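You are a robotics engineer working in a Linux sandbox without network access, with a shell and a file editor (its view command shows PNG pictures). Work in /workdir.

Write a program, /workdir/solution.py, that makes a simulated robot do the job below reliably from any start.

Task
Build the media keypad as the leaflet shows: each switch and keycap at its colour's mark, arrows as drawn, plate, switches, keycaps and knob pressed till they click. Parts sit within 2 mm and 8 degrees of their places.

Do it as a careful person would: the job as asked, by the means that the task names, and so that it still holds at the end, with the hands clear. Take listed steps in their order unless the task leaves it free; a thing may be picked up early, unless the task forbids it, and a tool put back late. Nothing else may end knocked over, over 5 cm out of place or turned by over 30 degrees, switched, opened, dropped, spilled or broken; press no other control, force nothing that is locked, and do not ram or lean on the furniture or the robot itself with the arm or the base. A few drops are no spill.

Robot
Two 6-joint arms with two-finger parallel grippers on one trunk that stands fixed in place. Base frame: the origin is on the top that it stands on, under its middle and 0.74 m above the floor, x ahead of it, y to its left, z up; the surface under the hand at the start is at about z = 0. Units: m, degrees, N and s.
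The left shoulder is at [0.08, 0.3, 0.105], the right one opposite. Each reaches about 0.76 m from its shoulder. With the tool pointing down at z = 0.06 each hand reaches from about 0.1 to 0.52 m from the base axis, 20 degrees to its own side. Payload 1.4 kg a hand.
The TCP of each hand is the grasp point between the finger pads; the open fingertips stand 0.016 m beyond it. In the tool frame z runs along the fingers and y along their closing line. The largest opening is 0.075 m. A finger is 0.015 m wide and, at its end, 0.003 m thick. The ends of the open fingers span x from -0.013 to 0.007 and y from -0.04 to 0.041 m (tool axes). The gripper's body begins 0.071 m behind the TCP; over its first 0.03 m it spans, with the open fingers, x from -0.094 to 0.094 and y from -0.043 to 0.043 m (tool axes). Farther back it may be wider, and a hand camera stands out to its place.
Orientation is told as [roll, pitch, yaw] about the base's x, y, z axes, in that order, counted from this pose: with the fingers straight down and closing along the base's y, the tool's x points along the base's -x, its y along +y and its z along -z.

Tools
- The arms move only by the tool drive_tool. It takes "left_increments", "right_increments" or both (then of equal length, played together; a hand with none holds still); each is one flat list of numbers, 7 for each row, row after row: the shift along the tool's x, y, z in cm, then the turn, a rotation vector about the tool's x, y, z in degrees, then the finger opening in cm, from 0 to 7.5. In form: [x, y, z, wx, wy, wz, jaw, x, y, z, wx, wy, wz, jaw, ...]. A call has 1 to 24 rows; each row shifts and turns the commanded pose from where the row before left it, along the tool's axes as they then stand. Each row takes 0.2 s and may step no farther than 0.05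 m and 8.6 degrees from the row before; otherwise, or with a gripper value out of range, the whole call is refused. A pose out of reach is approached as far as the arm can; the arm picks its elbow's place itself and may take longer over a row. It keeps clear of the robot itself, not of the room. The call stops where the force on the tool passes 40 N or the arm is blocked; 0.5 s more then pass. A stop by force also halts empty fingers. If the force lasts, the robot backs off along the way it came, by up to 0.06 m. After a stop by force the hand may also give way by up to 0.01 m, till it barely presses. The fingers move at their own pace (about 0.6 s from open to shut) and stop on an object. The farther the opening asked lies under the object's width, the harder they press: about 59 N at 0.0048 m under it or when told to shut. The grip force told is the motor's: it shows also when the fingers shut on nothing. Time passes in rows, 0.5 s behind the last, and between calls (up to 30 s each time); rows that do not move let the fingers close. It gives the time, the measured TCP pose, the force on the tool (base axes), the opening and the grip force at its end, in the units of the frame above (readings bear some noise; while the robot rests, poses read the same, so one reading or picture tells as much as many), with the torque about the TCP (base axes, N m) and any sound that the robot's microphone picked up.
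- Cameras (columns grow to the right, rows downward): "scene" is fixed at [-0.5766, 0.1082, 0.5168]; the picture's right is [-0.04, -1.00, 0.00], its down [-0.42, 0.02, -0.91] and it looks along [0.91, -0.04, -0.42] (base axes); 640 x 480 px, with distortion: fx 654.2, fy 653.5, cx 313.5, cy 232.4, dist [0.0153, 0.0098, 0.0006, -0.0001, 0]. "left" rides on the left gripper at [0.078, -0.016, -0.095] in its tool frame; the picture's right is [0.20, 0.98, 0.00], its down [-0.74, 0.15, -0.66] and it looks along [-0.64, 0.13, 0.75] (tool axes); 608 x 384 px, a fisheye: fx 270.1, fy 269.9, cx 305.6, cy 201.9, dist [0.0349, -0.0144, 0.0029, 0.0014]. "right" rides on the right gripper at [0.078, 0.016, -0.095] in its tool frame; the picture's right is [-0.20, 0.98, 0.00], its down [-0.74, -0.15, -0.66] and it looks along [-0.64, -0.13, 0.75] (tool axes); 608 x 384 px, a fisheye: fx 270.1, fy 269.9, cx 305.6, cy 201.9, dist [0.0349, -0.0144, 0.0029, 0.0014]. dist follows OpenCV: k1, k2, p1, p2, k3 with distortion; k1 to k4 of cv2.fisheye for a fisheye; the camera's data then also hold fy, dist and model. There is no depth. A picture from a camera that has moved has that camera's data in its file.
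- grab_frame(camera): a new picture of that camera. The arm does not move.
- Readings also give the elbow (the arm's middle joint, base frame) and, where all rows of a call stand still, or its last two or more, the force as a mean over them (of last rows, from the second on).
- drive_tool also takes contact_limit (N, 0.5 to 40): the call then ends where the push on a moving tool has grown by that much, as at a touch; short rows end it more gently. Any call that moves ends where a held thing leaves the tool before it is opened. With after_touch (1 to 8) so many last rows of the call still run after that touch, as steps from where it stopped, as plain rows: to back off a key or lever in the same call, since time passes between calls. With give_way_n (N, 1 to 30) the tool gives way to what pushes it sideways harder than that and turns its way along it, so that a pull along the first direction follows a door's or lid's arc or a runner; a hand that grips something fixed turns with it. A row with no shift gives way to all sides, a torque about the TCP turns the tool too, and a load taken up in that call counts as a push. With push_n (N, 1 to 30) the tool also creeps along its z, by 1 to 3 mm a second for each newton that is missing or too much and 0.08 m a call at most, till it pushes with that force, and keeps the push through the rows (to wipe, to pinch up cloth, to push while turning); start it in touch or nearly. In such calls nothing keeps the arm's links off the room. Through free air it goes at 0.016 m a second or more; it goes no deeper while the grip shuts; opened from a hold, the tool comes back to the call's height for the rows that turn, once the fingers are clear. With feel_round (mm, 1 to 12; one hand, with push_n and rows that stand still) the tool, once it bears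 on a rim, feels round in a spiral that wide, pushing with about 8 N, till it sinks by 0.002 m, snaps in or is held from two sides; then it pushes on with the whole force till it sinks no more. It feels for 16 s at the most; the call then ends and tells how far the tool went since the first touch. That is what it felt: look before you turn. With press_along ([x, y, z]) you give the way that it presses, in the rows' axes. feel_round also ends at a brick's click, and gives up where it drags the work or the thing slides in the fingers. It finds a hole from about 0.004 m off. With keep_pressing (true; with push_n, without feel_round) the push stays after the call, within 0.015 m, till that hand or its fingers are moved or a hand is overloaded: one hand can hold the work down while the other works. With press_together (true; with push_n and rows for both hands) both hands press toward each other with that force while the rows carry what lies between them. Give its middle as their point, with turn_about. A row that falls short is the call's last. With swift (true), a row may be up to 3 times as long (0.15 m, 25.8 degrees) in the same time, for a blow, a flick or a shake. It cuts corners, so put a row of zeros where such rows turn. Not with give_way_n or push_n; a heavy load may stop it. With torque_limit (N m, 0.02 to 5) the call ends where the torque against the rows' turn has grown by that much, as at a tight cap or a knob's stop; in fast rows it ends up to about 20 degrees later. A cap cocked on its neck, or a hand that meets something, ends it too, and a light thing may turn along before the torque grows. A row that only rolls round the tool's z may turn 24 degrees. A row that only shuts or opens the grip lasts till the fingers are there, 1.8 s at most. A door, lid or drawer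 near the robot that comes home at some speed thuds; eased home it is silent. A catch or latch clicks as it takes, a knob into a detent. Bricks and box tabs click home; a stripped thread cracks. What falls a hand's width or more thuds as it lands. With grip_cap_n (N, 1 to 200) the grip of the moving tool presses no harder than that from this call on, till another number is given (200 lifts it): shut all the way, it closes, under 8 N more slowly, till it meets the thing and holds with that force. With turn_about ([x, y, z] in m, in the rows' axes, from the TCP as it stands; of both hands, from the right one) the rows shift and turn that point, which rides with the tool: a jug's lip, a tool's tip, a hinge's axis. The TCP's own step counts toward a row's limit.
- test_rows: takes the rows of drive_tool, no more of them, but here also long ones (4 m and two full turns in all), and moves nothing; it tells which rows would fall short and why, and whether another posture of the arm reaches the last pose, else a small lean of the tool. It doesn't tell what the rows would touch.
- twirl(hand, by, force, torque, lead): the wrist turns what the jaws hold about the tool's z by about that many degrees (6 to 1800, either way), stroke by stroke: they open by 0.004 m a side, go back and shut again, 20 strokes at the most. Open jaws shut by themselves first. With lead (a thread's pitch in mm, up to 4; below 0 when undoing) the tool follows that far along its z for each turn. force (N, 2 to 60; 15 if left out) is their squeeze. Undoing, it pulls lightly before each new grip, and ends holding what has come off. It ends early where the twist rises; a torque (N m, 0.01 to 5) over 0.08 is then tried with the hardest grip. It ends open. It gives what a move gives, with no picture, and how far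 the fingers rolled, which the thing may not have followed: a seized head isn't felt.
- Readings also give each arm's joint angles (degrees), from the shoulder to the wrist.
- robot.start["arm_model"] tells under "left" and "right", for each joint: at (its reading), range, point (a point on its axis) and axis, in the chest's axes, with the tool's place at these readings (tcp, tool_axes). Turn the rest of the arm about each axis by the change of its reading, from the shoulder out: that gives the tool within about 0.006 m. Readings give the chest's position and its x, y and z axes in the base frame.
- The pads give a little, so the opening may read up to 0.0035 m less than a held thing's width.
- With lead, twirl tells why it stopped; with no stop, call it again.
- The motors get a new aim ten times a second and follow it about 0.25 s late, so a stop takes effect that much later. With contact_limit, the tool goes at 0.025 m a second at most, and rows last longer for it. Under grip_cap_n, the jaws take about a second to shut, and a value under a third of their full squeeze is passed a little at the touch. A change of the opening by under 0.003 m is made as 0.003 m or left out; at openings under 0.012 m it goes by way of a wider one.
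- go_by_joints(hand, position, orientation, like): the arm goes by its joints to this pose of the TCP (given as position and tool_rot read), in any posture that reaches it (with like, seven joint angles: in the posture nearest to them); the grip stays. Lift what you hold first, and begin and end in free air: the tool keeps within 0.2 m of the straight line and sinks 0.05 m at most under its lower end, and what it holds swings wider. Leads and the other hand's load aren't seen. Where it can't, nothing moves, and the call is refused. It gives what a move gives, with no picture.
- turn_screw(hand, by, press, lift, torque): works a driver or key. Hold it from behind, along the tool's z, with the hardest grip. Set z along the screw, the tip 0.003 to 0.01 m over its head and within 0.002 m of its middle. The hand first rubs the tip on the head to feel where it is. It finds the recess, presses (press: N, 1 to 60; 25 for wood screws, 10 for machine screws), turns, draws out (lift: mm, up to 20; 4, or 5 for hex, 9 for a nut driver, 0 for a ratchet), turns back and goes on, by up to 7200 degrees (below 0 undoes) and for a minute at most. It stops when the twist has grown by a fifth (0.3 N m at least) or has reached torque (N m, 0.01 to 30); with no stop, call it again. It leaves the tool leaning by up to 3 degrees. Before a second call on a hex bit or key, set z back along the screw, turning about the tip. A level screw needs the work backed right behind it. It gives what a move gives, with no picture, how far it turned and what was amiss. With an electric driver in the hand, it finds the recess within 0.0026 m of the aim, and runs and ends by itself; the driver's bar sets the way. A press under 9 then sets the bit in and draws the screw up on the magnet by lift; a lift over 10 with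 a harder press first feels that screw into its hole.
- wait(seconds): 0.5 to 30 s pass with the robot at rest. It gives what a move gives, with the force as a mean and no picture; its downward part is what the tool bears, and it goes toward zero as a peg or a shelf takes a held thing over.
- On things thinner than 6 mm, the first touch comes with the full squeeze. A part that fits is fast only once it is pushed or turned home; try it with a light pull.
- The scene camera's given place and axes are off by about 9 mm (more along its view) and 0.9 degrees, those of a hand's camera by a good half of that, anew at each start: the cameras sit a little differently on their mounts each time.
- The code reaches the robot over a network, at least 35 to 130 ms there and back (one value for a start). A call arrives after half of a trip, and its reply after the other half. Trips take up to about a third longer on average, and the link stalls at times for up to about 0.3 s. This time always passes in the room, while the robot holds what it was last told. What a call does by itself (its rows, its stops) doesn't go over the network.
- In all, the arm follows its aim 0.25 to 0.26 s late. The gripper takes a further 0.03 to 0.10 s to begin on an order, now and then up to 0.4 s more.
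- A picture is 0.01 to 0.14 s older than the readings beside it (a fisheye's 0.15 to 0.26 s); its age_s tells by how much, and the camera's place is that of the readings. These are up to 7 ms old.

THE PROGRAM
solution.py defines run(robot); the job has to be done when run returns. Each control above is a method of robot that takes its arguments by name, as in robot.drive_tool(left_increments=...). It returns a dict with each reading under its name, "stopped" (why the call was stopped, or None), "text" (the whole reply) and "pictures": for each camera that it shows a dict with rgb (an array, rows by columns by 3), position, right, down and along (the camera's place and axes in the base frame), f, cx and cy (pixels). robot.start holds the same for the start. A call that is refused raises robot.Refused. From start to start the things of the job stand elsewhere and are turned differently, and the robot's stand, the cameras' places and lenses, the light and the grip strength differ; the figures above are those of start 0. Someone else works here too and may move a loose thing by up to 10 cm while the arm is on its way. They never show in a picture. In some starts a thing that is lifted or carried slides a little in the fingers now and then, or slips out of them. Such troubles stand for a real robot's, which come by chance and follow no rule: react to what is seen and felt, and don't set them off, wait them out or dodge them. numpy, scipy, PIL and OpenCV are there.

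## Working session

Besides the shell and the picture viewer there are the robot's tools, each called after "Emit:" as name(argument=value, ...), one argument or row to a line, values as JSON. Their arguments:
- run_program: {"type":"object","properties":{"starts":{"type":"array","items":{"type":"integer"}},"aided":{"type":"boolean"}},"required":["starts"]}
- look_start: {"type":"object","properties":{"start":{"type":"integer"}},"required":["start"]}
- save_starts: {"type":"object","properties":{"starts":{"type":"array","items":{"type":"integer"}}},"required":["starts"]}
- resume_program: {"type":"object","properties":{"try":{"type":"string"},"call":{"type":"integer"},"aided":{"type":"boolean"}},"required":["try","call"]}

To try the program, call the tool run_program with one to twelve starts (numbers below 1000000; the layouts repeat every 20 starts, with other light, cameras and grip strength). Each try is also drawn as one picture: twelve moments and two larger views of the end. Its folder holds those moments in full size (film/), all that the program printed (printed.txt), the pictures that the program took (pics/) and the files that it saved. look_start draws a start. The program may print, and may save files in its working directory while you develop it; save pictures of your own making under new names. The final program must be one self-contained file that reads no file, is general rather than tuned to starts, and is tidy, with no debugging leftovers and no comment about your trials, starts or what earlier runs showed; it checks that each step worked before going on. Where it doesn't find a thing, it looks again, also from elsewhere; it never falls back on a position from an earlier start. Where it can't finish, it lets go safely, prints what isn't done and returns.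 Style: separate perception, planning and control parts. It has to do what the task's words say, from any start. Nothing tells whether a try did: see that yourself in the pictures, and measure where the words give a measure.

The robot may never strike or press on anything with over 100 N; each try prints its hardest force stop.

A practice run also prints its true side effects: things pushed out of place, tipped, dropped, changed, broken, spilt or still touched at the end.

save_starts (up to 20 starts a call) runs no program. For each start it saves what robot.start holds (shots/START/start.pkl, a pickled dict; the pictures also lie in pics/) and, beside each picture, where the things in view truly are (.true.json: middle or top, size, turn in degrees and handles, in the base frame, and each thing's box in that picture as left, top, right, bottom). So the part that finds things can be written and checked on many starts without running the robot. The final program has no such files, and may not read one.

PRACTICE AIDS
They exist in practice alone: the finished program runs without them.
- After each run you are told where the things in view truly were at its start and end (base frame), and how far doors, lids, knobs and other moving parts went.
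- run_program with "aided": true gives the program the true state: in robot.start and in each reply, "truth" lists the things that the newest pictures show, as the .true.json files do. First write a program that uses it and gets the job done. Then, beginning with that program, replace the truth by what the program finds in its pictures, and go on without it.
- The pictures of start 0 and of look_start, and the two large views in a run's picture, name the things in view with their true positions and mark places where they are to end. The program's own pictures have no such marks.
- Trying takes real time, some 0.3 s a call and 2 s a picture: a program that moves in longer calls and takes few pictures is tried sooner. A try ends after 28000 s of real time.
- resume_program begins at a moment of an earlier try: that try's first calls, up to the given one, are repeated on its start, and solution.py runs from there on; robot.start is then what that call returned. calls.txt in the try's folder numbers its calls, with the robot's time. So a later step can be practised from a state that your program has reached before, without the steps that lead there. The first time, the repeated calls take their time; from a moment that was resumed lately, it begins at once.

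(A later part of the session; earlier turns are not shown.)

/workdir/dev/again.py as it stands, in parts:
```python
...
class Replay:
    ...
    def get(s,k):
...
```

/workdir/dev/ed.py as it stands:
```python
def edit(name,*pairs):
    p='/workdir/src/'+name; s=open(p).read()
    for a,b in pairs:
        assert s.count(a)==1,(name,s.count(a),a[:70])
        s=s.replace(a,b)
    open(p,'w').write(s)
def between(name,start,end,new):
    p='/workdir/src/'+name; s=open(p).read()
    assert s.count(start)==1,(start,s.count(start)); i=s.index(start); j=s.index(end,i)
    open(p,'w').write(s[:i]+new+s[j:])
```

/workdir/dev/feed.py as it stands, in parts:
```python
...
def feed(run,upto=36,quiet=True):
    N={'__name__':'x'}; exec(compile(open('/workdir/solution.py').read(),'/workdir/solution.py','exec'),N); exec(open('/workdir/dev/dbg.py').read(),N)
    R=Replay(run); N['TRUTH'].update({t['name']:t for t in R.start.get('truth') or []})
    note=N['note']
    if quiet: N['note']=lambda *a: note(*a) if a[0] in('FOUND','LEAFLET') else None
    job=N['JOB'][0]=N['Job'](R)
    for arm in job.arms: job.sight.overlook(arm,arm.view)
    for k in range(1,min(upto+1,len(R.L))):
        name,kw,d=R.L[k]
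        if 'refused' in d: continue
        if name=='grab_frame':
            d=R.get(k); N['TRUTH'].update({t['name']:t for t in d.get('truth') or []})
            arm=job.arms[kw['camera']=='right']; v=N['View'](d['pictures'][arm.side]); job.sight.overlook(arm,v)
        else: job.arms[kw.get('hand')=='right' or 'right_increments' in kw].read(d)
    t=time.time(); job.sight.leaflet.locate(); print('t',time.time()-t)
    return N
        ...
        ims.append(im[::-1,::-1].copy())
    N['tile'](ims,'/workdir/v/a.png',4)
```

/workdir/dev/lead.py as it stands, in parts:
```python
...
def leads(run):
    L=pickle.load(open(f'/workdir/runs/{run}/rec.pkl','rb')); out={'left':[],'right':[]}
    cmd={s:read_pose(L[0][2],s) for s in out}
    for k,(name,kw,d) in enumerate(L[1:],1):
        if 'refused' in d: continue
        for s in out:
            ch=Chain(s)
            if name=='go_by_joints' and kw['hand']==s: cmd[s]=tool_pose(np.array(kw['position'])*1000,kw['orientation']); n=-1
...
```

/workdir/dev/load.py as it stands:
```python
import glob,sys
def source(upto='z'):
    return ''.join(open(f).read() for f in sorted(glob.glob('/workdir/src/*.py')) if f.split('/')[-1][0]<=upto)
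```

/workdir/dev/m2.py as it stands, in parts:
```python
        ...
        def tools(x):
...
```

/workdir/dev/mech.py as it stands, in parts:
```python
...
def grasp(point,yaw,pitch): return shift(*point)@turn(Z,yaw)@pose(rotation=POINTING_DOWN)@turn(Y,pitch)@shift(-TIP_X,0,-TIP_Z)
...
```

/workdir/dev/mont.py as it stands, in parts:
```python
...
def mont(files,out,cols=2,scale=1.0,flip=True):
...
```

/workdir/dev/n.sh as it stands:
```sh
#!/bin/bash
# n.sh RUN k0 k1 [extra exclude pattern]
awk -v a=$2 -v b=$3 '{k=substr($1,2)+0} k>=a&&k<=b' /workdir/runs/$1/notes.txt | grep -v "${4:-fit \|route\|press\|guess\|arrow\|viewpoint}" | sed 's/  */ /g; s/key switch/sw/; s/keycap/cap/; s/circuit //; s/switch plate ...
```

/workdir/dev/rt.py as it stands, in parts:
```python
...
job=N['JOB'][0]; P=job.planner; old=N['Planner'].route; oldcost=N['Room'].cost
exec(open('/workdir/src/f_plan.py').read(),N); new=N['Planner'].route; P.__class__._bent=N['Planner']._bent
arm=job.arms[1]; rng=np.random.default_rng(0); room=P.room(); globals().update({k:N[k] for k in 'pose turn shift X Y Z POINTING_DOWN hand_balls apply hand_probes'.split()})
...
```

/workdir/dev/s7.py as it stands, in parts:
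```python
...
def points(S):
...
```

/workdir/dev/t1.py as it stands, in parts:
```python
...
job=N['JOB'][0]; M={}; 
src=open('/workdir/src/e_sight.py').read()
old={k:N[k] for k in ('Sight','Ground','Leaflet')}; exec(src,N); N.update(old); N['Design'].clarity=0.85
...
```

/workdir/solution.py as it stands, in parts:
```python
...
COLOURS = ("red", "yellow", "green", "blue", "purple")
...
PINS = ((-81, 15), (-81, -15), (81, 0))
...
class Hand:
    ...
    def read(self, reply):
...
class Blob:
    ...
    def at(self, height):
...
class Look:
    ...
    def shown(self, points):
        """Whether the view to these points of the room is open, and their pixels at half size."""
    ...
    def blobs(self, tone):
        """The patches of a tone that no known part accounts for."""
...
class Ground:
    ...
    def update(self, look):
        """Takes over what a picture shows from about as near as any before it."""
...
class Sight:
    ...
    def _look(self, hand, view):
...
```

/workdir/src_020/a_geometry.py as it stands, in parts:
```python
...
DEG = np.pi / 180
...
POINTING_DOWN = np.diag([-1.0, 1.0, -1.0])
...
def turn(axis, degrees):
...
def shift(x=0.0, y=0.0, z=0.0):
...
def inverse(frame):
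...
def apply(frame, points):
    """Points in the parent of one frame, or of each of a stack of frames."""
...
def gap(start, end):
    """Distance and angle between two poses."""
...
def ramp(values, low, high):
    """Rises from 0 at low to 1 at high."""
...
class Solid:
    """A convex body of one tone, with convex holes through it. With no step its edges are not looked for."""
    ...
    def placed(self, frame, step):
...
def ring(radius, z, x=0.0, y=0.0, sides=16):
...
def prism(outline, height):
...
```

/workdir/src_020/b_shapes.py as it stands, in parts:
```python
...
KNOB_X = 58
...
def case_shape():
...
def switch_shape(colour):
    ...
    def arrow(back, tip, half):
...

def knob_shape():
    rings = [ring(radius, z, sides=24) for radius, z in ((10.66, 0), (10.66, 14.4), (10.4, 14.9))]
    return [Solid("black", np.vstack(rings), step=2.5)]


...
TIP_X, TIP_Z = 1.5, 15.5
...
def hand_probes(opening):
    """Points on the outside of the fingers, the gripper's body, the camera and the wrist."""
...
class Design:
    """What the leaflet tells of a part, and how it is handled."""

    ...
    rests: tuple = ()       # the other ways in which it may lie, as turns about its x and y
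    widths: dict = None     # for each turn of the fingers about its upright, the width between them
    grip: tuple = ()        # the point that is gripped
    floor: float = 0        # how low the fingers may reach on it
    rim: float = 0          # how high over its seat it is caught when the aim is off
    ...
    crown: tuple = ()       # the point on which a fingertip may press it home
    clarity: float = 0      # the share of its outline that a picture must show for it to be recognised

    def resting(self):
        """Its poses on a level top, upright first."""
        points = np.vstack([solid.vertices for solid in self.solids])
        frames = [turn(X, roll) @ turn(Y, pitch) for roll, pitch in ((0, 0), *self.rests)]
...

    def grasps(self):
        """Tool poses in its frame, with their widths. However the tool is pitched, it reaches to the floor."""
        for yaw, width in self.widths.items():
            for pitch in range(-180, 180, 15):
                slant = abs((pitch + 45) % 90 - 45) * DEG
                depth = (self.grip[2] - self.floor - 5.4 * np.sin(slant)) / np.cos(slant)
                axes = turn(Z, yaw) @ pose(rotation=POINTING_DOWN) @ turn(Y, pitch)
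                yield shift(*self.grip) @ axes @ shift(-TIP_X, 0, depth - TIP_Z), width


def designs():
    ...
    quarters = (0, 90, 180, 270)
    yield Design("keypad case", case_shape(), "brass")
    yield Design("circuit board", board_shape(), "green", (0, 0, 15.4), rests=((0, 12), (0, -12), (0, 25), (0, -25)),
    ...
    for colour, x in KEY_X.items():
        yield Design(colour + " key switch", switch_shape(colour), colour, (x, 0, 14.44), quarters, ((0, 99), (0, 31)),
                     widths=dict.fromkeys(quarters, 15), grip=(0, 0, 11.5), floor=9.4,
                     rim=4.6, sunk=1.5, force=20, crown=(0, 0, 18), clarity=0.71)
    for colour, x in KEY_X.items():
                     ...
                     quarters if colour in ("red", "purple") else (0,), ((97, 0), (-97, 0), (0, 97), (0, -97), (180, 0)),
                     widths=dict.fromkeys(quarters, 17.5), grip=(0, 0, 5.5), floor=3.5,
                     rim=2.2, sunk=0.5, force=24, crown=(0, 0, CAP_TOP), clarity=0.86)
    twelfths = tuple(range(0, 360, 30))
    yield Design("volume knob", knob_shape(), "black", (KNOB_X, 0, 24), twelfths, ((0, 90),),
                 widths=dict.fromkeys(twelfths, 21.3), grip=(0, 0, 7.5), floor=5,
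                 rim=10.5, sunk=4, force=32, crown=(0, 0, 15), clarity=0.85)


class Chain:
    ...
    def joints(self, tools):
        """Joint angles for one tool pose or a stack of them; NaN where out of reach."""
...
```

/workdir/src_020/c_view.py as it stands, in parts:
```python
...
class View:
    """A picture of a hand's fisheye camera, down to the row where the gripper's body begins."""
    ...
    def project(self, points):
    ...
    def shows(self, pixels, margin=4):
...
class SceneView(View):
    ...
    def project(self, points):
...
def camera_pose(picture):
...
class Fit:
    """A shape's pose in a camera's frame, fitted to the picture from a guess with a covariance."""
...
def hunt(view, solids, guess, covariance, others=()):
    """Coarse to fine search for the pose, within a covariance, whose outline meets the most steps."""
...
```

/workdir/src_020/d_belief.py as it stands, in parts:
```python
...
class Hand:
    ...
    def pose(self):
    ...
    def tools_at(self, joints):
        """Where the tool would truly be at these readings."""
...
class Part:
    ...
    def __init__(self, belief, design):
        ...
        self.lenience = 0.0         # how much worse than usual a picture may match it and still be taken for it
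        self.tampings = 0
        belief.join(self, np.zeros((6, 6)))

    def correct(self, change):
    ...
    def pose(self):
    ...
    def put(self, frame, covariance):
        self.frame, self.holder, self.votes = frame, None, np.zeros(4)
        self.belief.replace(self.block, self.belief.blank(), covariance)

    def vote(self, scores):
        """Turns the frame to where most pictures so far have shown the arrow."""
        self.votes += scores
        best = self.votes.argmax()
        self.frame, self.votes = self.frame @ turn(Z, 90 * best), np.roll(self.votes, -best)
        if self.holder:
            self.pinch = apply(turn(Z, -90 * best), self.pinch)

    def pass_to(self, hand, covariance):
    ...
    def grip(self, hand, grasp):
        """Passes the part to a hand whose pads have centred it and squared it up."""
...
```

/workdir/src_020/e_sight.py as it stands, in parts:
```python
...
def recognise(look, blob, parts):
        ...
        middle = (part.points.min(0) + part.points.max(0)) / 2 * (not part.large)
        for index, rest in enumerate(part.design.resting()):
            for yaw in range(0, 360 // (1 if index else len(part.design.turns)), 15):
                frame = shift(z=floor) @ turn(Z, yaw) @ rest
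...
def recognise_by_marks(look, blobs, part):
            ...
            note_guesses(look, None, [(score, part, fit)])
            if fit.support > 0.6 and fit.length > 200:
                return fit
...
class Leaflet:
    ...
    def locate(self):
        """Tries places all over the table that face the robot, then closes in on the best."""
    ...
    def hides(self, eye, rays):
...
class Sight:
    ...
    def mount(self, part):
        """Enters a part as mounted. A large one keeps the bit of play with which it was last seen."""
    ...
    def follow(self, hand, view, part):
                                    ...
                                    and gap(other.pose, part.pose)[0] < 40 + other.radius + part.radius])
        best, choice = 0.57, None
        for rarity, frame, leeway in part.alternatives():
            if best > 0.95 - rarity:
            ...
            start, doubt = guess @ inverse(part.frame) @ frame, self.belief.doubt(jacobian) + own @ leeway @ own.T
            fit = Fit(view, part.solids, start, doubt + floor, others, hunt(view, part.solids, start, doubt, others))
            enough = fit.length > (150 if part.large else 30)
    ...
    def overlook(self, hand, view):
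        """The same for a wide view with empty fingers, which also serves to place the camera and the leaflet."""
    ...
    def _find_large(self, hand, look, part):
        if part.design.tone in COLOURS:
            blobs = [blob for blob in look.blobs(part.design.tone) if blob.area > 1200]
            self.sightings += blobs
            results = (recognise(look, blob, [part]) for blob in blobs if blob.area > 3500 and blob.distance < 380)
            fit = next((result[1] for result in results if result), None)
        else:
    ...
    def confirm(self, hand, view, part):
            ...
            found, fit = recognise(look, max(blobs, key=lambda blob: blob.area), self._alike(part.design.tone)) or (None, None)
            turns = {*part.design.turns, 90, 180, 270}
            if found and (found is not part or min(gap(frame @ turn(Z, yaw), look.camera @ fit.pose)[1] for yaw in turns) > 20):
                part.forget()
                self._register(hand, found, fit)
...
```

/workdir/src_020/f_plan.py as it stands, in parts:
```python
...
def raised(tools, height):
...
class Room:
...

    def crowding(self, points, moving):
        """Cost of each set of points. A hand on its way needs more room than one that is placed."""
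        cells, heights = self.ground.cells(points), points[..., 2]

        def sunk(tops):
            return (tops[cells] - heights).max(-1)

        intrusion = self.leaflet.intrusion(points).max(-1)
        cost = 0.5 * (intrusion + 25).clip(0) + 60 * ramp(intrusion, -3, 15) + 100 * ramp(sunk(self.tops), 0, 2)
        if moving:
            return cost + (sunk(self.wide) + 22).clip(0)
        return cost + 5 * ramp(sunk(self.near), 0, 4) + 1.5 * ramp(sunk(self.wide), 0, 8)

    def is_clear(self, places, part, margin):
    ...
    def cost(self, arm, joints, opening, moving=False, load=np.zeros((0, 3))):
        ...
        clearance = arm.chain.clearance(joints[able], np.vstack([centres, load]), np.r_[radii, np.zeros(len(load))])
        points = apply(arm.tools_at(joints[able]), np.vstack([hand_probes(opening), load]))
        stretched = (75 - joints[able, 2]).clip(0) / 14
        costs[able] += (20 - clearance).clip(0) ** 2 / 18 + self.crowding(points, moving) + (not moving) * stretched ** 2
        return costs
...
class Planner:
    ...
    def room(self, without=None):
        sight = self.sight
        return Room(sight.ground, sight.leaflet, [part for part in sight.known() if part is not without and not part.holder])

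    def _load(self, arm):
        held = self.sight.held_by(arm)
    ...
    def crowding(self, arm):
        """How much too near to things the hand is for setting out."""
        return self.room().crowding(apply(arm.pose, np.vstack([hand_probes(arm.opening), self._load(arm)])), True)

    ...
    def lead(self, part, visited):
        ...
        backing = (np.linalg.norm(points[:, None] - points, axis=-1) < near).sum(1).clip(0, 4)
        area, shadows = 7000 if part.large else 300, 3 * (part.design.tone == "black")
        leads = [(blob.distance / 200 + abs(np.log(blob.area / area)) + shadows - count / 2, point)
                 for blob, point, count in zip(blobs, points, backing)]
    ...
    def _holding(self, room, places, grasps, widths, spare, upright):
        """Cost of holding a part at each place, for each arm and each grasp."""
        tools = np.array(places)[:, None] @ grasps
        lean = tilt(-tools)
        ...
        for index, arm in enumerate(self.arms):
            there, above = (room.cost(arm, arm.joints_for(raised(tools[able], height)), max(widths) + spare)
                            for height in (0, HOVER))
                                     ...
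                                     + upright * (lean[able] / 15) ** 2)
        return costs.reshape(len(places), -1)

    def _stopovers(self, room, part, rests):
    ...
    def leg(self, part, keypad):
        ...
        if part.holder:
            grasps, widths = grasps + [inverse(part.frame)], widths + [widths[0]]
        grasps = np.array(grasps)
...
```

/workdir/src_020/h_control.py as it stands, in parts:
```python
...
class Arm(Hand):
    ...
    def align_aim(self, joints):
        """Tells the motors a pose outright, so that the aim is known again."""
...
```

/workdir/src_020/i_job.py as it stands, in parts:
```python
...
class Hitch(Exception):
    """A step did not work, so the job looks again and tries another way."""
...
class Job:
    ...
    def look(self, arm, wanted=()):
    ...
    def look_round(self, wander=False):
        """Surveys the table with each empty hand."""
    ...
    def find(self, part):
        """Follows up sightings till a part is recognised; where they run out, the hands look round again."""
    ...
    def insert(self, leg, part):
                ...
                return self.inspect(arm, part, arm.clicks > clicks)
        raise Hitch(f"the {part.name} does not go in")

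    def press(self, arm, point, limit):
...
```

```bash
cd /workdir/dev; cat > t_a.py <<'E'
from ed import *
edit('b_shapes.py',
('''def knob_shape():
    rings = [ring(radius, z, sides=24) for radius, z in ((10.66, 0), (10.66, 14.4), (10.4, 14.9))]
    return [Solid("black", np.vstack(rings), step=2.5)]
''','''def knob_shape(skirt_step):
    top = [ring(radius, z, sides=24) for radius, z in ((10.66, 10), (10.66, 14.4), (10.4, 14.9))]
    return [Solid("black", np.vstack(top), step=2.5), Solid("black", prism(ring(10.66, 0, sides=24), 10), step=skirt_step)]
'''),
('''    widths: dict = None     # for each turn of the fingers about its upright, the width between them
''','''    widths: dict = None     # for each turn of the fingers about its upright, the width between them
    diagonal: float = 0     # its width across the corners, if it may be taken by them at a pinch
'''),
('''recognised

    def resting''','''recognised
    matt: list = None       # its shape for a fit in the hand, without the edges that fade as they mirror the plate
    reversible: bool = False    # whether it looks the same upside down

    def resting'''),
('''        for yaw, width in self.widths.items():
            for pitch in range(-180, 180, 15):
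                slant = abs((pitch + 45) % 90 - 45) * DEG
                depth = (self.grip[2] - self.floor - 5.4 * np.sin(slant)) / np.cos(slant)
                axes = turn(Z, yaw) @ pose(rotation=POINTING_DOWN) @ turn(Y, pitch)
                yield shift(*self.grip) @ axes @ shift(-TIP_X, 0, depth - TIP_Z), width
''','''        ways = [(yaw, pitch, width) for yaw, width in self.widths.items() for pitch in range(-180, 180, 15)]
        ways += [(yaw, pitch, self.diagonal) for yaw in range(45, 360, 90) for pitch in range(-30, 31, 15) if self.diagonal]
        for yaw, pitch, width in ways:
            slant = abs((pitch + 45) % 90 - 45) * DEG
            depth = (self.grip[2] - self.floor - 5.4 * np.sin(slant)) / np.cos(slant)
            axes = turn(Z, yaw) @ pose(rotation=POINTING_DOWN) @ turn(Y, pitch)
            yield shift(*self.grip) @ axes @ shift(-TIP_X, 0, depth - TIP_Z), width
'''),
('''        yield Design(colour + " key switch", switch_shape(colour), colour, (x, 0, 14.44), quarters, ((0, 99), (0, 31)),
                     widths=dict.fromkeys(quarters, 15), grip''','''        yield Design(colour + " key switch", switch_shape(colour), colour, (x, 0, 14.44),
                     quarters, ((0, 99), (0, 31), (0, 78), (0, 137)),
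                     widths=dict.fromkeys(quarters, 15), diagonal=20, grip'''),
('widths=dict.fromkeys(quarters, 17.5), grip','widths=dict.fromkeys(quarters, 17.5), diagonal=23, grip'),
('knob_shape(), "black", (KNOB_X, 0, 24), twelfths, ((0, 90),),','knob_shape(2.5), "black", (KNOB_X, 0, 24), twelfths, ((0, 90), (0, 180)),'),
('clarity=0.85)','clarity=0.85, matt=knob_shape(None), reversible=True)'),
)
edit('d_belief.py',
('''        self.tampings = 0
        belief.join''','''        self.tampings = 0
        self.tumbled = False        # whether it has had to be found anew after it was held
        belief.join'''),
('''        self.frame, self.holder, self.votes = frame, None, np.zeros(4)
''','''        self.frame, self.holder, self.votes, self.tumbled = frame, None, np.zeros(4), self.pinch is not None
'''),
('''    def vote(self, scores):
        """Turns the frame to where most pictures so far have shown the arrow."""
        self.votes += scores
        best = self.votes.argmax()
        self.frame, self.votes = self.frame @ turn(Z, 90 * best), np.roll(self.votes, -best)
        if self.holder:
            self.pinch = apply(turn(Z, -90 * best), self.pinch)
''','''    def _retell(self, change):
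        self.frame = self.frame @ change
        if self.holder:
            self.pinch = apply(inverse(change), self.pinch)

    def vote(self, scores):
        """Turns the frame to where most pictures so far have shown the arrow."""
        self.votes += scores
        best = self.votes.argmax()
        self.votes = np.roll(self.votes, -best)
        self._retell(turn(Z, 90 * best))

    def reverse(self):
        """Takes what was believed to be its top for its bottom."""
        self._retell(shift(z=self.points[:, 2].max()) @ turn(X, 180))
'''),
)
edit('e_sight.py',
('''        best, choice = 0.57, None
''','''        solids, best, choice = (part.holder and part.design.matt) or part.solids, 0.57, None
'''),
('fit = Fit(view, part.solids, start, doubt + floor, others, hunt(view, part.solids, start, doubt, others))','fit = Fit(view, solids, start, doubt + floor, others, hunt(view, solids, start, doubt, others))'),
('''        for index, rest in enumerate(part.design.resting()):
''','''        for index, rest in enumerate(part.design.resting()[:2 if part.design.reversible else None]):
'''),
('''            turns = {*part.design.turns, 90, 180, 270}
            if found and (found is not part or min(gap(frame @ turn(Z, yaw), look.camera @ fit.pose)[1] for yaw in turns) > 20):
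''','''            same = [frame @ turn(Z, yaw) @ turn(X, roll)
                    for yaw in {*part.design.turns, 90, 180, 270} for roll in {0, 180 * part.design.reversible}]
            if found and (found is not part or min(gap(other, look.camera @ fit.pose)[1] for other in same) > 20):
'''),
)
edit('f_plan.py',
('''        """Cost of holding a part at each place, for each arm and each grasp."""
''','''        """Cost of holding a part at each place, for each arm and each grasp. Wide grasps are the last resort."""
'''),
('raised(tools[able], height)), max(widths) + spare)','raised(tools[able], height)), min(widths) + spare)'),
('''        return costs.reshape(len(places), -1)
''','''        return (costs + 2.5 * (np.array(widths) - min(widths))).reshape(len(places), -1)
'''),
)
edit('i_job.py',
('''        raise Hitch(f"the {part.name} does not go in")
''','''        if design.reversible and part.tumbled:
            part.reverse()
        raise Hitch(f"the {part.name} does not go in")
'''),
)
E
python t_a.py; cat build.py; python build.py
```

```text
import sys
from load import *
s=source().replace('def run(robot)','def main(robot)')+open('/workdir/dev/hooks.py').read()
for f in sys.argv[1:]: s+=open(f).read()
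open('/workdir/solution.py','w').write(s)
```

```bash
cd /workdir/dev; cat > t_a.py <<'E'
from ed import *
edit('f_plan.py',('widths + [widths[0]]','widths + [max(widths[0], part.holder.opening + 1)]'))
E
python t_a.py; cat > e_flip.py <<'E'

def _build(self):
    for arm in self.arms:
        self.sight.overlook(arm, arm.view)
        arm.align_aim(arm.joints + (0, -2, -2, 4, 0, 0))
        arm.align_aim(arm.joints + (0, -2, 0, 2, 0, 0))
    self.sight.leaflet.locate()
    self.look_round()
    for part in self.parts[1:3]: self.mount(part)
    knob=self.parts[-1]
    self.find(knob); knob.reverse(); knob.tumbled=True
    self.mount(knob)
    self.mount(self.parts[5])
Job.build=_build
E
python build.py e_flip.py
```

```text
(no output)
```

Emit:
run_program(
  starts=[65,72],
  aided=true,
)

```text
start 65: the program ran to its end; ended at 392 s after 221 calls; force stops 0; side effects: none; picture: runs/021_start65/film.png
truly, at the start (base frame, m): keypad case middle [0.352, -0.171, 0.012], turned -170.0 degrees; circuit board middle [0.144, -0.01, 0.01], turned 97.0 degrees; switch plate middle [0.378, 0.053, 0.016], turned -102.0 degrees; red key switch middle [0.356, -0.352, 0.009], turned 93.0 degrees; yellow key switch middle [0.208, -0.151, 0.009], turned -159.0 degrees; blue key switch middle [0.3, -0.337, 0.014], turned -90.0 degrees; purple key switch middle [0.148, -0.201, 0.009], turned 84.0 degrees; red keycap middle [0.134, -0.153, 0.006], turned -154.0 degrees; yellow keycap middle [0.158, -0.437, 0.006], turned -117.0 degrees; green keycap middle [0.23, -0.107, 0.006], turned 158.0 degrees; blue keycap middle [0.348, -0.396, 0.006], turned -64.0 degrees; purple keycap middle [0.224, -0.354, 0.006], turned 112.0 degrees; volume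 knob middle [0.442, -0.306, 0.008], turned 175.0 degrees; switch holder middle [0.3, -0.371, 0.004], turned -90.0 degrees; headphones middle [0.63, 0.284, 0.037], turned -102.0 degrees; plate rest middle [0.378, 0.053, 0.007], turned -102.0 degrees
truly, at the end (base frame, m): keypad case middle [0.352, -0.171, 0.012], turned -170.0 degrees; circuit board middle [0.144, -0.01, 0.01], turned 97.0 degrees; switch plate middle [0.378, 0.053, 0.016], turned -102.0 degrees; red key switch middle [0.356, -0.352, 0.009], turned 93.0 degrees; yellow key switch middle [0.208, -0.151, 0.009], turned -159.0 degrees; green key switch middle [0.14, -0.328, 0.009], turned 170.0 degrees; blue key switch middle [0.3, -0.337, 0.014], turned -90.0 degrees; purple key switch middle [0.148, -0.201, 0.009], turned 84.0 degrees; red keycap middle [0.134, -0.153, 0.006], turned -154.0 degrees; yellow keycap middle [0.158, -0.437, 0.006], turned -117.0 degrees; green keycap middle [0.23, -0.107, 0.006], turned 158.0 degrees; blue keycap middle [0.348, -0.396, 0.006], turned -64.0 degrees; purple keycap middle [0.224, -0.354, 0.006], turned 112.0 degrees; volume knob middle [0.442, -0.306, 0.008], turned 175.0 degrees; switch holder middle [0.3, -0.371, 0.004], turned -90.0 degrees; board rest middle [0.23, 0.059, 0.007], turned -90.0 degrees
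Not finished, since the keypad case is not to be found. Not mounted: circuit board, switch plate, red key switch, yellow key switch, green key switch, blue key switch, purple key switch, red keycap, yellow keycap, green keycap, blue keycap, purple keycap, volume knob.
cpu 50 calls 222

start 72: the program ran to its end; ended at 705 s after 599 calls; force stops 0; side effects: none; picture: runs/021_start72/film.png
truly, at the start (base frame, m): keypad case middle [0.365, 0.137, 0.012], turned -128.0 degrees; circuit board middle [0.293, 0.293, 0.01], turned -74.0 degrees; switch plate middle [0.537, 0.278, 0.016], turned -152.0 degrees; red key switch middle [0.234, -0.108, 0.009], turned 81.0 degrees; yellow key switch middle [0.239, 0.087, 0.009], turned 153.0 degrees; green key switch middle [0.184, -0.081, 0.009], turned 56.0 degrees; blue key switch middle [0.288, -0.004, 0.009], turned 18.0 degrees; purple key switch middle [0.224, -0.047, 0.009], turned 129.0 degrees; red keycap middle [0.16, 0.079, 0.006], turned 70.0 degrees; yellow keycap middle [0.082, 0.111, 0.006], turned -166.0 degrees; green keycap middle [0.196, 0.115, 0.006], turned 10.0 degrees; purple keycap middle [0.147, 0.147, 0.006], turned -113.0 degrees; volume knob middle [0.351, 0.033, 0.008], turned -113.0 degrees; board rest middle [0.452, 0.339, 0.007], turned -135.0 degrees; computer mouse middle [0.307, -0.386, 0.019], turned -120.0 degrees; plate rest middle [0.537, 0.278, 0.007], turned -152.0 degrees
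truly, at the end (base frame, m): keypad case middle [0.364, 0.135, 0.012], turned -128.0 degrees; circuit board middle [0.363, 0.135, 0.025], turned -127.0 degrees; switch plate middle [0.364, 0.135, 0.019], turned -128.0 degrees; red key switch middle [0.234, -0.108, 0.009], turned 81.0 degrees; yellow key switch middle [0.239, 0.087, 0.009], turned 153.0 degrees; green key switch middle [0.375, 0.149, 0.023], turned 52.0 degrees; blue key switch middle [0.291, -0.006, 0.008], turned 28.0 degrees; purple key switch middle [0.224, -0.047, 0.009], turned 129.0 degrees; red keycap middle [0.16, 0.079, 0.006], turned 70.0 degrees; yellow keycap middle [0.082, 0.111, 0.006], turned -166.0 degrees; green keycap middle [0.196, 0.115, 0.006], turned 10.0 degrees; blue keycap middle [0.081, 0.007, 0.006], turned -138.0 degrees; purple keycap middle [0.147, 0.147, 0.006], turned -113.0 degrees; volume knob middle [0.328, 0.089, 0.031], turned 8.0 degrees; computer mouse middle [0.307, -0.386, 0.019], turned -120.0 degrees; board rest middle [0.452, 0.339, 0.007], turned -135.0 degrees
Trying again: the volume knob has turned in the fingers.
Trying again: the volume knob does not go in.
Trying again: the hand does not get down to the volume knob.
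The keypad is built.
cpu 53 calls 600
```

```bash
cd /workdir; dev/n.sh 021_start65 0 222 "fit \|route\|press\|arrow\|guess [a-z]" | head -60; echo; dev/n.sh 020_start65 0 130 "fit \|route\|press\|arrow\|guess [a-z]" | grep -i "case\|None"; echo; dev/n.sh 021_start72 170 600 | grep -v "TRY\|FOUND" | head -50
```

```text
[2 2] FOUND red sw [ 357.1 -358. 0.3] yaw 95 tilt 1 | true [ 356. -352. 9.] yaw 93 tilt 0
[2 2] FOUND blue sw [ 299.3 -345.6 2.3] yaw 3 tilt 3 | true [ 300. -337. 14.] yaw -90 tilt 0
[4 5] LEAFLET (array([ 532., -105.]), -4, 'centre', array([ 628., -113.])) 10.21 | true None
[13 19] guess None plate 3.00 s0.77 y-104 t1;
[13 19] FOUND plate [372.9 55.6 9.9] yaw -104 tilt 1 | true [378. 53. 16.] yaw -102 tilt 0
[22 34] FOUND board [141.9 -9.3 -5.5] yaw 96 tilt 1 | true [144. -10. 10.] yaw 97 tilt 0
[26 42] LEAFLET (array([ 527., -111.]), -3, 'centre', array([ 623., -117.])) 30.14 | true None
[47 76] LEAFLET (array([ 530., -111.]), -3, 'centre', array([ 626., -116.])) 70.42 | true [ 617. -113. 133.] yaw -92 tilt 0
[68 110] LEAFLET (array([ 528., -121.]), -3, 'centre', array([ 624., -125.])) 104.09 | true [ 617. -113. 133.] yaw -92 tilt 0
[90 149] LEAFLET (array([ 527., -113.]), -3, 'centre', array([ 623., -118.])) 132.28 | true [ 617. -113. 133.] yaw -92 tilt 0
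[111 185] LEAFLET (array([ 527., -111.]), -3, 'centre', array([ 623., -116.])) 167.73 | true [ 617. -113. 133.] yaw -92 tilt 0
[133 223] FOUND green sw [ 135.1 -330.5 1.4] yaw -11 tilt 2 | true [ 140. -328. 9.] yaw 170 tilt 0
[133 223] LEAFLET (array([ 527., -116.]), -3, 'centre', array([ 623., -121.])) 196.1 | true [ 617. -113. 133.] yaw -92 tilt 0
[155 264] LEAFLET (array([ 526., -116.]), -4, 'centre', array([ 622., -122.])) 220.44 | true [ 617. -113. 133.] yaw -92 tilt 0
[177 306] LEAFLET (array([ 528., -114.]), -3, 'centre', array([ 624., -119.])) 243.79 | true [ 617. -113. 133.] yaw -92 tilt 0
[199 345] LEAFLET (array([ 527., -113.]), -3, 'centre', array([ 623., -118.])) 274.06 | true [ 617. -113. 133.] yaw -92 tilt 0
[216 376] guess None case 3.00 s0.89 y-170 t1;
[216 376] guess None case 3.00 s0.88 y-170 t0;
[216 376] guess None case 3.00 s0.91 y-170 t1;
[220 383] LEAFLET (array([ 527., -117.]), -3, 'centre', array([ 623., -121.])) 300.61 | true [ 617. -113. 133.] yaw -92 tilt 0

[4 5] LEAFLET (array([ 532., -125.]), -4, 'centre', array([ 627., -132.])) 10.13 | true None
[13 19] guess None plate 3.00 s0.76 y-104 t1;
[26 42] LEAFLET (array([ 529., -109.]), -4, 'centre', array([ 625., -115.])) 31.32 | true None
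[73 122] guess None case 3.00 s0.93 y-171 t2;
[73 122] FOUND case [ 350.4 -172.5 -0. ] yaw -171 tilt 0 | true [ 352. -171. 12.] yaw -170 tilt 0

[174 224] leg volume knob left cost 46.34 7.32 tilt 135.0 to [250. 260. 10.72] STOPOVER
[191 245] GRIP volume knob 20.6 [ 0.36 -0.12 0.44]
[194 247] HELD volume knob 20.6 [ 0.4 0.1 0.2 0.4 0.5 -0.2]
[194 247] leg volume knob left cost 40.51 0.0 tilt 134.47 to [250. 260. 10.72] STOPOVER
[205 263] leg volume knob left cost 17.05 4.19 tilt 45.0 to [336. 89.6 25.14] SEAT
[220 282] GRIP volume knob 20.6 [ 1.19 -0.38 0.77]
[223 285] HELD volume knob 20.6 [ 0.1 0.4 0.3 -1.6 -1.9 0.9]
[223 285] leg volume knob left cost 11.67 0.0 tilt 43.19 to [334.89 87.68 27.44] SEAT
[300 369] HITCH the volume knob has turned in the fingers
[300 369] leg volume knob left cost 7.22 0.0 tilt 35.46 to [335.46 89.25 25.47] SEAT
[452 524] HITCH the volume knob does not go in
[452 524] leg volume knob left cost 64.15 0.0 tilt 143.51 to [280. 110. 14.9] STOPOVER
[464 540] leg volume knob left cost 43.61 4.84 tilt 135.0 to [250. 260. 10.72] STOPOVER
[478 557] GRIP volume knob 20.9 [ 0.54 1.17 -1.2 ]
[481 559] HELD volume knob 20.9 [-0.7 0.1 -0.1 -0.6 2.9 0.4]
[481 559] leg volume knob left cost 39.72 0.0 tilt 132.1 to [250. 260. 10.72] STOPOVER
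[493 577] leg volume knob left cost 24.14 11.33 tilt 45.0 to [334.93 89.58 24.74] SEAT
[507 596] HITCH the hand does not get down to the volume knob
[507 596] leg volume knob left cost 19.14 7.33 tilt 45.0 to [335.48 89.52 24.75] SEAT
[522 616] GRIP volume knob 20.6 [0.06 0.25 0.3 ]
[525 618] HELD volume knob 20.6 [-0.3 0. 0.1 -0.3 -1.7 0. ]
[525 618] leg volume knob left cost 13.48 0.0 tilt 46.74 to [335.34 89.51 24.75] SEAT
[543 641] TEXT None heard: snap
[549 647] SEATED volume knob (True, True) [ 0.3 -1.5 0.4 -3.4 -3. 1.5] [328. 89. 31.] yaw 8 tilt 0
[554 655] leg green sw left cost 1.5 1.5 tilt 0.0 to [379.81 148.93 15.55] SEAT
[571 675] GRIP green sw 13.4 [ 0.13 -0.49 0.28]
[574 677] HELD green sw 13.4 [ 0.1 0.1 0.4 -0.5 -1.6 0.1]
[574 677] leg green sw left cost 0.01 0.0 tilt 1.66 to [379.58 148.85 15.56] SEAT
[592 697] TEXT None heard: snap
[598 702] SEATED green sw (True, True) [ 0.3 -0.2 -0.1 -1.2 -0.3 -0.6] [375. 149. 23.] yaw 52 tilt 0
```

```bash
cd /workdir/dev; cat feed.py; cat > t_a.py <<'E'
from lead import *
from mont import mont
run='021_start65'; P=np.array([352,-171,12.])
L=pickle.load(open(f'/workdir/runs/{run}/rec.pkl','rb')); ims=[]
for k,(name,kw,d) in enumerate(L):
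    if name not in('start','grab_frame'): continue
    for c,p in d['pictures'].items():
        if c=='scene': continue
        p={**p,'rgb':cv2.imdecode(p['rgb'],-1)}; v=View(p); q=apply(inverse(camera_pose(p)),P); px=v.project(q)
        if v.shows(px,-30) and q[2]>0 and len(ims)<12:
            im=p['rgb'][:,:,::-1]; im=cv2.getRectSubPix(im,(200,140),tuple(map(float,px)))[::-1,::-1]; im=cv2.resize(im,None,fx=2,fy=2,interpolation=cv2.INTER_CUBIC)
            cv2.putText(im,f'{k} {c} {np.linalg.norm(q):.0f}',(3,14),0,.5,(0,255,255),1); ims.append(im)
mont(ims,'/workdir/v/a.png',4,1,flip=False)
E
python t_a.py
```

```text
"""feeds the survey pictures of recorded runs to the current finder: python feed.py RUN [RUN...]"""
import sys,time
from again import *
def feed(run,upto=36,quiet=True):
    N={'__name__':'x'}; exec(compile(open('/workdir/solution.py').read(),'/workdir/solution.py','exec'),N); exec(open('/workdir/dev/dbg.py').read(),N)
    R=Replay(run); N['TRUTH'].update({t['name']:t for t in R.start.get('truth') or []})
    note=N['note']
    if quiet: N['note']=lambda *a: note(*a) if a[0] in('FOUND','LEAFLET') else None
    job=N['JOB'][0]=N['Job'](R)
    for arm in job.arms: job.sight.overlook(arm,arm.view)
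    for k in range(1,min(upto+1,len(R.L))):
        name,kw,d=R.L[k]
        if 'refused' in d: continue
        if name=='grab_frame':
            d=R.get(k); N['TRUTH'].update({t['name']:t for t in d.get('truth') or []})
            arm=job.arms[kw['camera']=='right']; v=N['View'](d['pictures'][arm.side]); job.sight.overlook(arm,v)
        else: job.arms[kw.get('hand')=='right' or 'right_increments' in kw].read(d)
    t=time.time(); job.sight.leaflet.locate(); print('t',time.time()-t)
    return N
if __name__=='__main__':
    ims=[]
    for run in sys.argv[1:]:
        print('==',run); N=feed(run,33); l=N['JOB'][0].sight.leaflet; g=l.steps/l.views[...,None]
        im=np.uint8(np.clip(128+127*np.dstack([g[...,0],g[...,1],g[...,0]]),0,255))
        if l.frame is not None:
            p=(N['apply'](l.frame,[(0,-210,0),(0,210,0),(190,210,0),(190,-210,0)])[:,:2]-N['Ground'].CORNER)/4
            cv2.polylines(im,[np.int32(p[:,::-1])],True,(0,255,255),1)
        ims.append(im[::-1,::-1].copy())
    N['tile'](ims,'/workdir/v/a.png',4)
```

View /workdir/v/a.png

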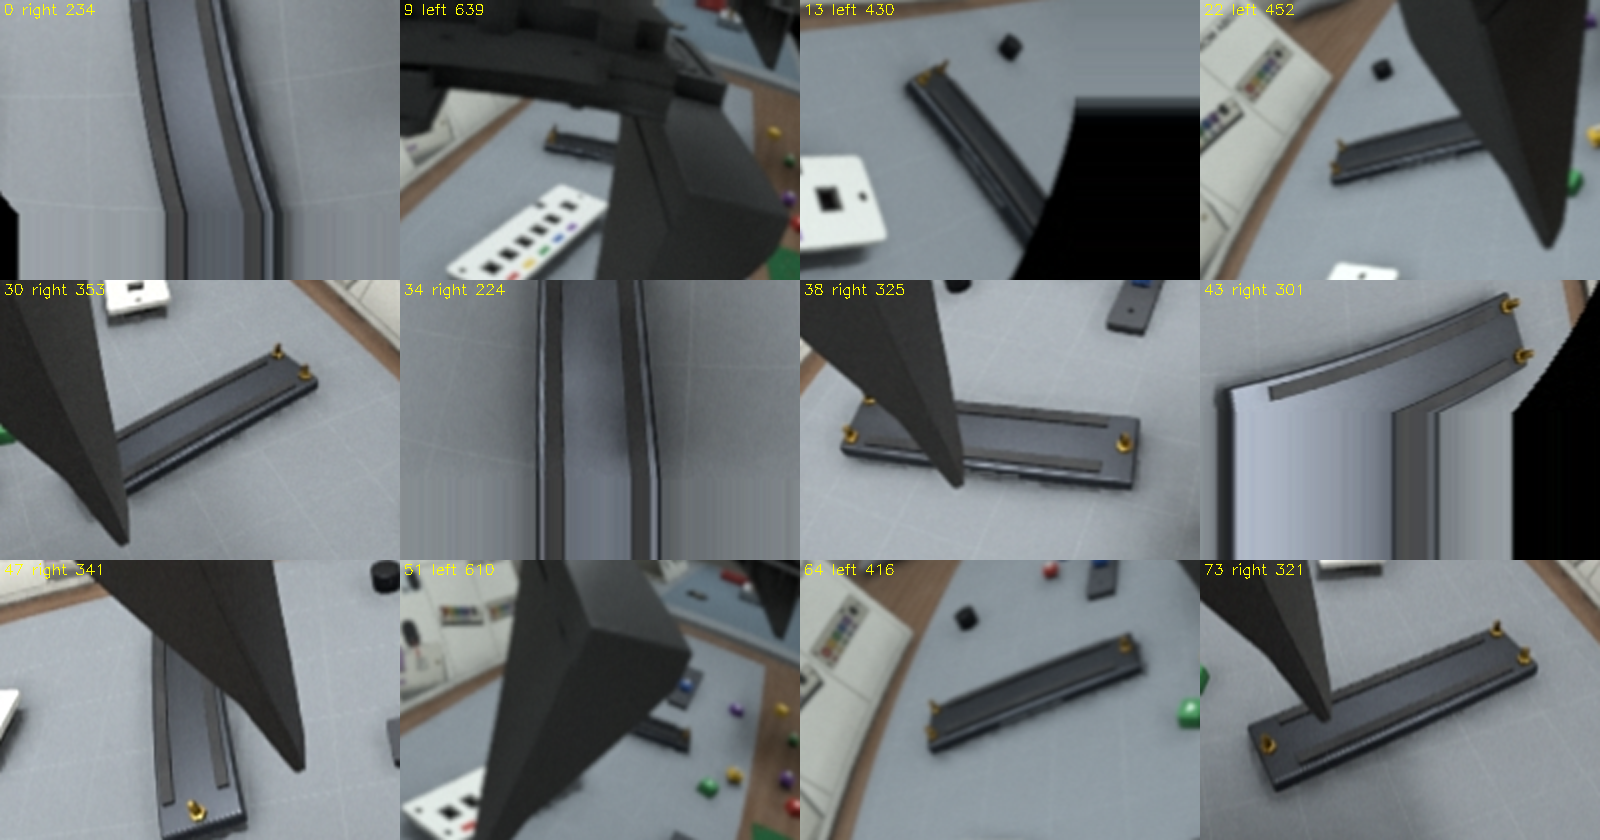

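```bash
cd /workdir/dev; python build.py; cat > t_a.py <<'E'
from again import *
N={'__name__':'x'}; exec(compile(open('/workdir/solution.py').read(),'/workdir/solution.py','exec'),N); exec(open('/workdir/dev/dbg.py').read(),N); globals().update({k:v for k,v in N.items() if k[0]!='_'})
R=Replay('021_start65'); job=N['JOB'][0]=Job(R); N['note']=lambda *a:None
for arm in job.arms: job.sight.overlook(arm,arm.view)
pins=apply(shift(352,-171,18)@turn(Z,-170),np.c_[PINS,np.zeros(3)])
for k in range(1,222):
    name,kw,d=R.L[k]
    if name=='grab_frame':
        d=R.get(k); arm=job.arms[kw['camera']=='right']; v=View(d['pictures'][arm.side])
        if k<48: job.sight.overlook(arm,v)
        look=job.sight._look(arm,v); sh=look.shown(pins)[0]
        if sh.sum()>=2:
            print(k,sh,np.linalg.norm(pins-look.eye,axis=1).round(),[(b.tone[0],b.at(18)[:2].round().tolist(),round(b.area)) for c in COLOURS for b in look.blobs(c) if np.linalg.norm(b.at(18)-pins,axis=1).min()<25])
    else: job.arms[kw.get('hand')=='right' or 'right_increments' in kw].read(d)
print(pins)
E
python t_a.py
```

```text
13 [ True  True False] [454. 428. 443.] []
22 [ True  True False] [498. 475. 447.] []
30 [ True  True False] [371. 388. 331.] [('y', [424.0, -174.0], 8)]
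34 [ True  True False] [248. 249. 214.] [('y', [433.0, -173.0], 25), ('y', [427.0, -144.0], 25)]
38 [False  True  True] [350. 335. 296.] [('y', [270.0, -184.0], 20), ('y', [425.0, -142.0], 13)]
55 [ True  True False] [398. 374. 375.] [('y', [425.0, -139.0], 8)]
64 [ True  True  True] [460. 437. 415.] []
73 [ True  True  True] [340. 357. 302.] [('y', [272.0, -188.0], 26), ('y', [433.0, -178.0], 13), ('y', [429.0, -148.0], 7)]
77 [ True  True False] [270. 263. 229.] [('y', [426.0, -141.0], 28), ('y', [431.0, -170.0], 25)]
99 [ True  True  True] [451. 426. 439.] []
103 [ True  True False] [432. 418. 352.] []
107 [ True  True  True] [503. 481. 443.] []
116 [ True  True False] [361. 379. 332.] [('y', [433.0, -180.0], 15), ('y', [427.0, -151.0], 8)]
120 [ True  True False] [269. 265. 230.] [('y', [425.0, -142.0], 24), ('y', [431.0, -171.0], 17)]
124 [ True False  True] [405. 389. 334.] [('y', [269.0, -182.0], 13)]
133 [False  True  True] [366. 370. 255.] [('y', [271.0, -185.0], 23), ('y', [422.0, -147.0], 8)]
151 [ True  True  True] [512. 489. 445.] []
160 [ True  True False] [350. 367. 312.] [('y', [432.0, -179.0], 14)]
164 [ True  True False] [241. 237. 209.] [('y', [427.0, -143.0], 30), ('y', [431.0, -172.0], 27)]
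168 [False  True  True] [380. 363. 323.] [('y', [427.0, -141.0], 15), ('y', [270.0, -181.0], 12)]
186 [ True  True False] [430. 405. 409.] []
195 [ True  True  True] [485. 462. 431.] []
204 [ True  True False] [389. 406. 348.] [('y', [433.0, -179.0], 17)]
208 [ True  True False] [246. 248. 213.] [('y', [432.0, -173.0], 25), ('y', [428.0, -144.0], 29)]
212 [ True  True  True] [415. 400. 343.] [('y', [269.0, -182.0], 20), ('y', [425.0, -141.0], 9)]
216 [ True  True  True] [383. 379. 278.] [('y', [270.0, -185.0], 9), ('y', [430.0, -172.0], 17), ('y', [426.0, -143.0], 25)]
[[ 434.37 -171.71   18.  ]
 [ 429.16 -142.16   18.  ]
 [ 272.23 -185.07   18.  ]]
```

```bash
cd /workdir/dev; cat > t_a.py <<'E'
from ed import *
edit('b_shapes.py',('case_shape(), "brass")','case_shape(), "black")'))
edit('e_sight.py',
('fit.support > 0.6 and fit.length > 200:','fit.support > 0.6 and fit.length > 120:'),
('''        if part.design.tone in COLOURS:
            blobs = [blob for blob in look.blobs(part.design.tone) if blob.area > 1200]
            self.sightings += blobs
            results''','''        blobs = [blob for blob in look.blobs(part.design.tone) if blob.area > 1200]
        self.sightings += blobs
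        if part.design.tone in COLOURS:
            results'''),
)
edit('f_plan.py',
('''    def crowding(self, points, moving):
        """Cost of each set of points. A hand on its way needs more room than one that is placed."""
        cells, heights = self.ground.cells(points), points[..., 2]

        def sunk(tops):
            return (tops[cells] - heights).max(-1)

        intrusion = self.leaflet.intrusion(points).max(-1)
        cost = 0.5 * (intrusion + 25).clip(0) + 60 * ramp(intrusion, -3, 15) + 100 * ramp(sunk(self.tops), 0, 2)
        if moving:
            return cost + (sunk(self.wide) + 22).clip(0)
        return cost + 5 * ramp(sunk(self.near), 0, 4) + 1.5 * ramp(sunk(self.wide), 0, 8)
''','''    def crowding(self, tools, opening, load, moving):
        """Cost of each tool pose. A hand on its way needs more room than one that is placed, its body more than its tips."""
        probes = hand_probes(opening)
        points, body = apply(tools, np.vstack([probes, load])), np.flatnonzero(probes[:, 2] < -40)
        cells = self.ground.cells(points)

        def sunk(tops, among=slice(None)):
            return (tops[cells] - points[..., 2])[..., among].max(-1)

        intrusion = self.leaflet.intrusion(points).max(-1)
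        cost = 0.5 * (intrusion + 25).clip(0) + 60 * ramp(intrusion, -3, 15) + 100 * ramp(sunk(self.tops), 0, 2)
        if moving:
            return cost + (sunk(self.wide) + 22).clip(0)
        return cost + 5 * ramp(sunk(self.near), 0, 4) + 1.5 * ramp(sunk(self.wide), 0, 8) + 20 * ramp(sunk(self.near, body), 0, 4)
'''),
('''        points = apply(arm.tools_at(joints[able]), np.vstack([hand_probes(opening), load]))
''','''        crowding = self.crowding(arm.tools_at(joints[able]), opening, load, moving)
'''),
('/ 18 + self.crowding(points, moving) + (not','/ 18 + crowding + (not'),
('return self.room().crowding(apply(arm.pose, np.vstack([hand_probes(arm.opening), self._load(arm)])), True)','return self.room().crowding(arm.pose, arm.opening, self._load(arm), True)'),
('''        sight = self.sight
        blobs = [blob for blob in sight.sightings if blob.tone == part.design.tone
                 and (blob.area > 1200) == part.large and not sight.leaflet.hides(blob.eye, blob.ray)]
''','''        sight, tone = self.sight, part.design.tone
        tones, area = (COLOURS, 90) if tone == "white" else ([tone], 7000 if part.large else 300)
        blobs = [blob for blob in sight.sightings if blob.tone in tones
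                 and abs(np.log(blob.area / area)) < 1.9 and not sight.leaflet.hides(blob.eye, blob.ray)]
'''),
('''        area, shadows = 7000 if part.large else 300, 3 * (part.design.tone == "black")
''','''        shadows = 3 * (tone == "black" and not part.large)
'''),
)
E
python t_a.py; python build.py; for r in ../runs/019_* ../runs/020_*; do echo -n "$(basename $r) "; for p in "keypad case" "circuit board" "switch plate"; do echo -n "$(grep -m1 "FOUND $p" $r/notes.txt | cut -d' ' -f1) "; done; echo; done | paste - - - | tr -d '['
```

```text
019_start42 14 0 0 	019_start43 8 11 0 	019_start44 0 19 0 
019_start46 0 9 0 	019_start48 28 13 0 	019_start53 10 7 0 
019_start54 14 14 8 	019_start55 30 24 12 	019_start56 15 0 12 
019_start57 0 18 0 	019_start58 8 20 0 	019_start59 39 39 20 
020_start48 37 16 0 	020_start53 12 8 0 	020_start56 18 0 14 
020_start60 17 17 0 	020_start61 0 2 0 	020_start65 73 22 13 
020_start67 34 26 0 	020_start69 16 25 0 	020_start70 21 8 0 
020_start71 0 26 0 	020_start72 14 18 0 	020_start73 12 0 0 
```

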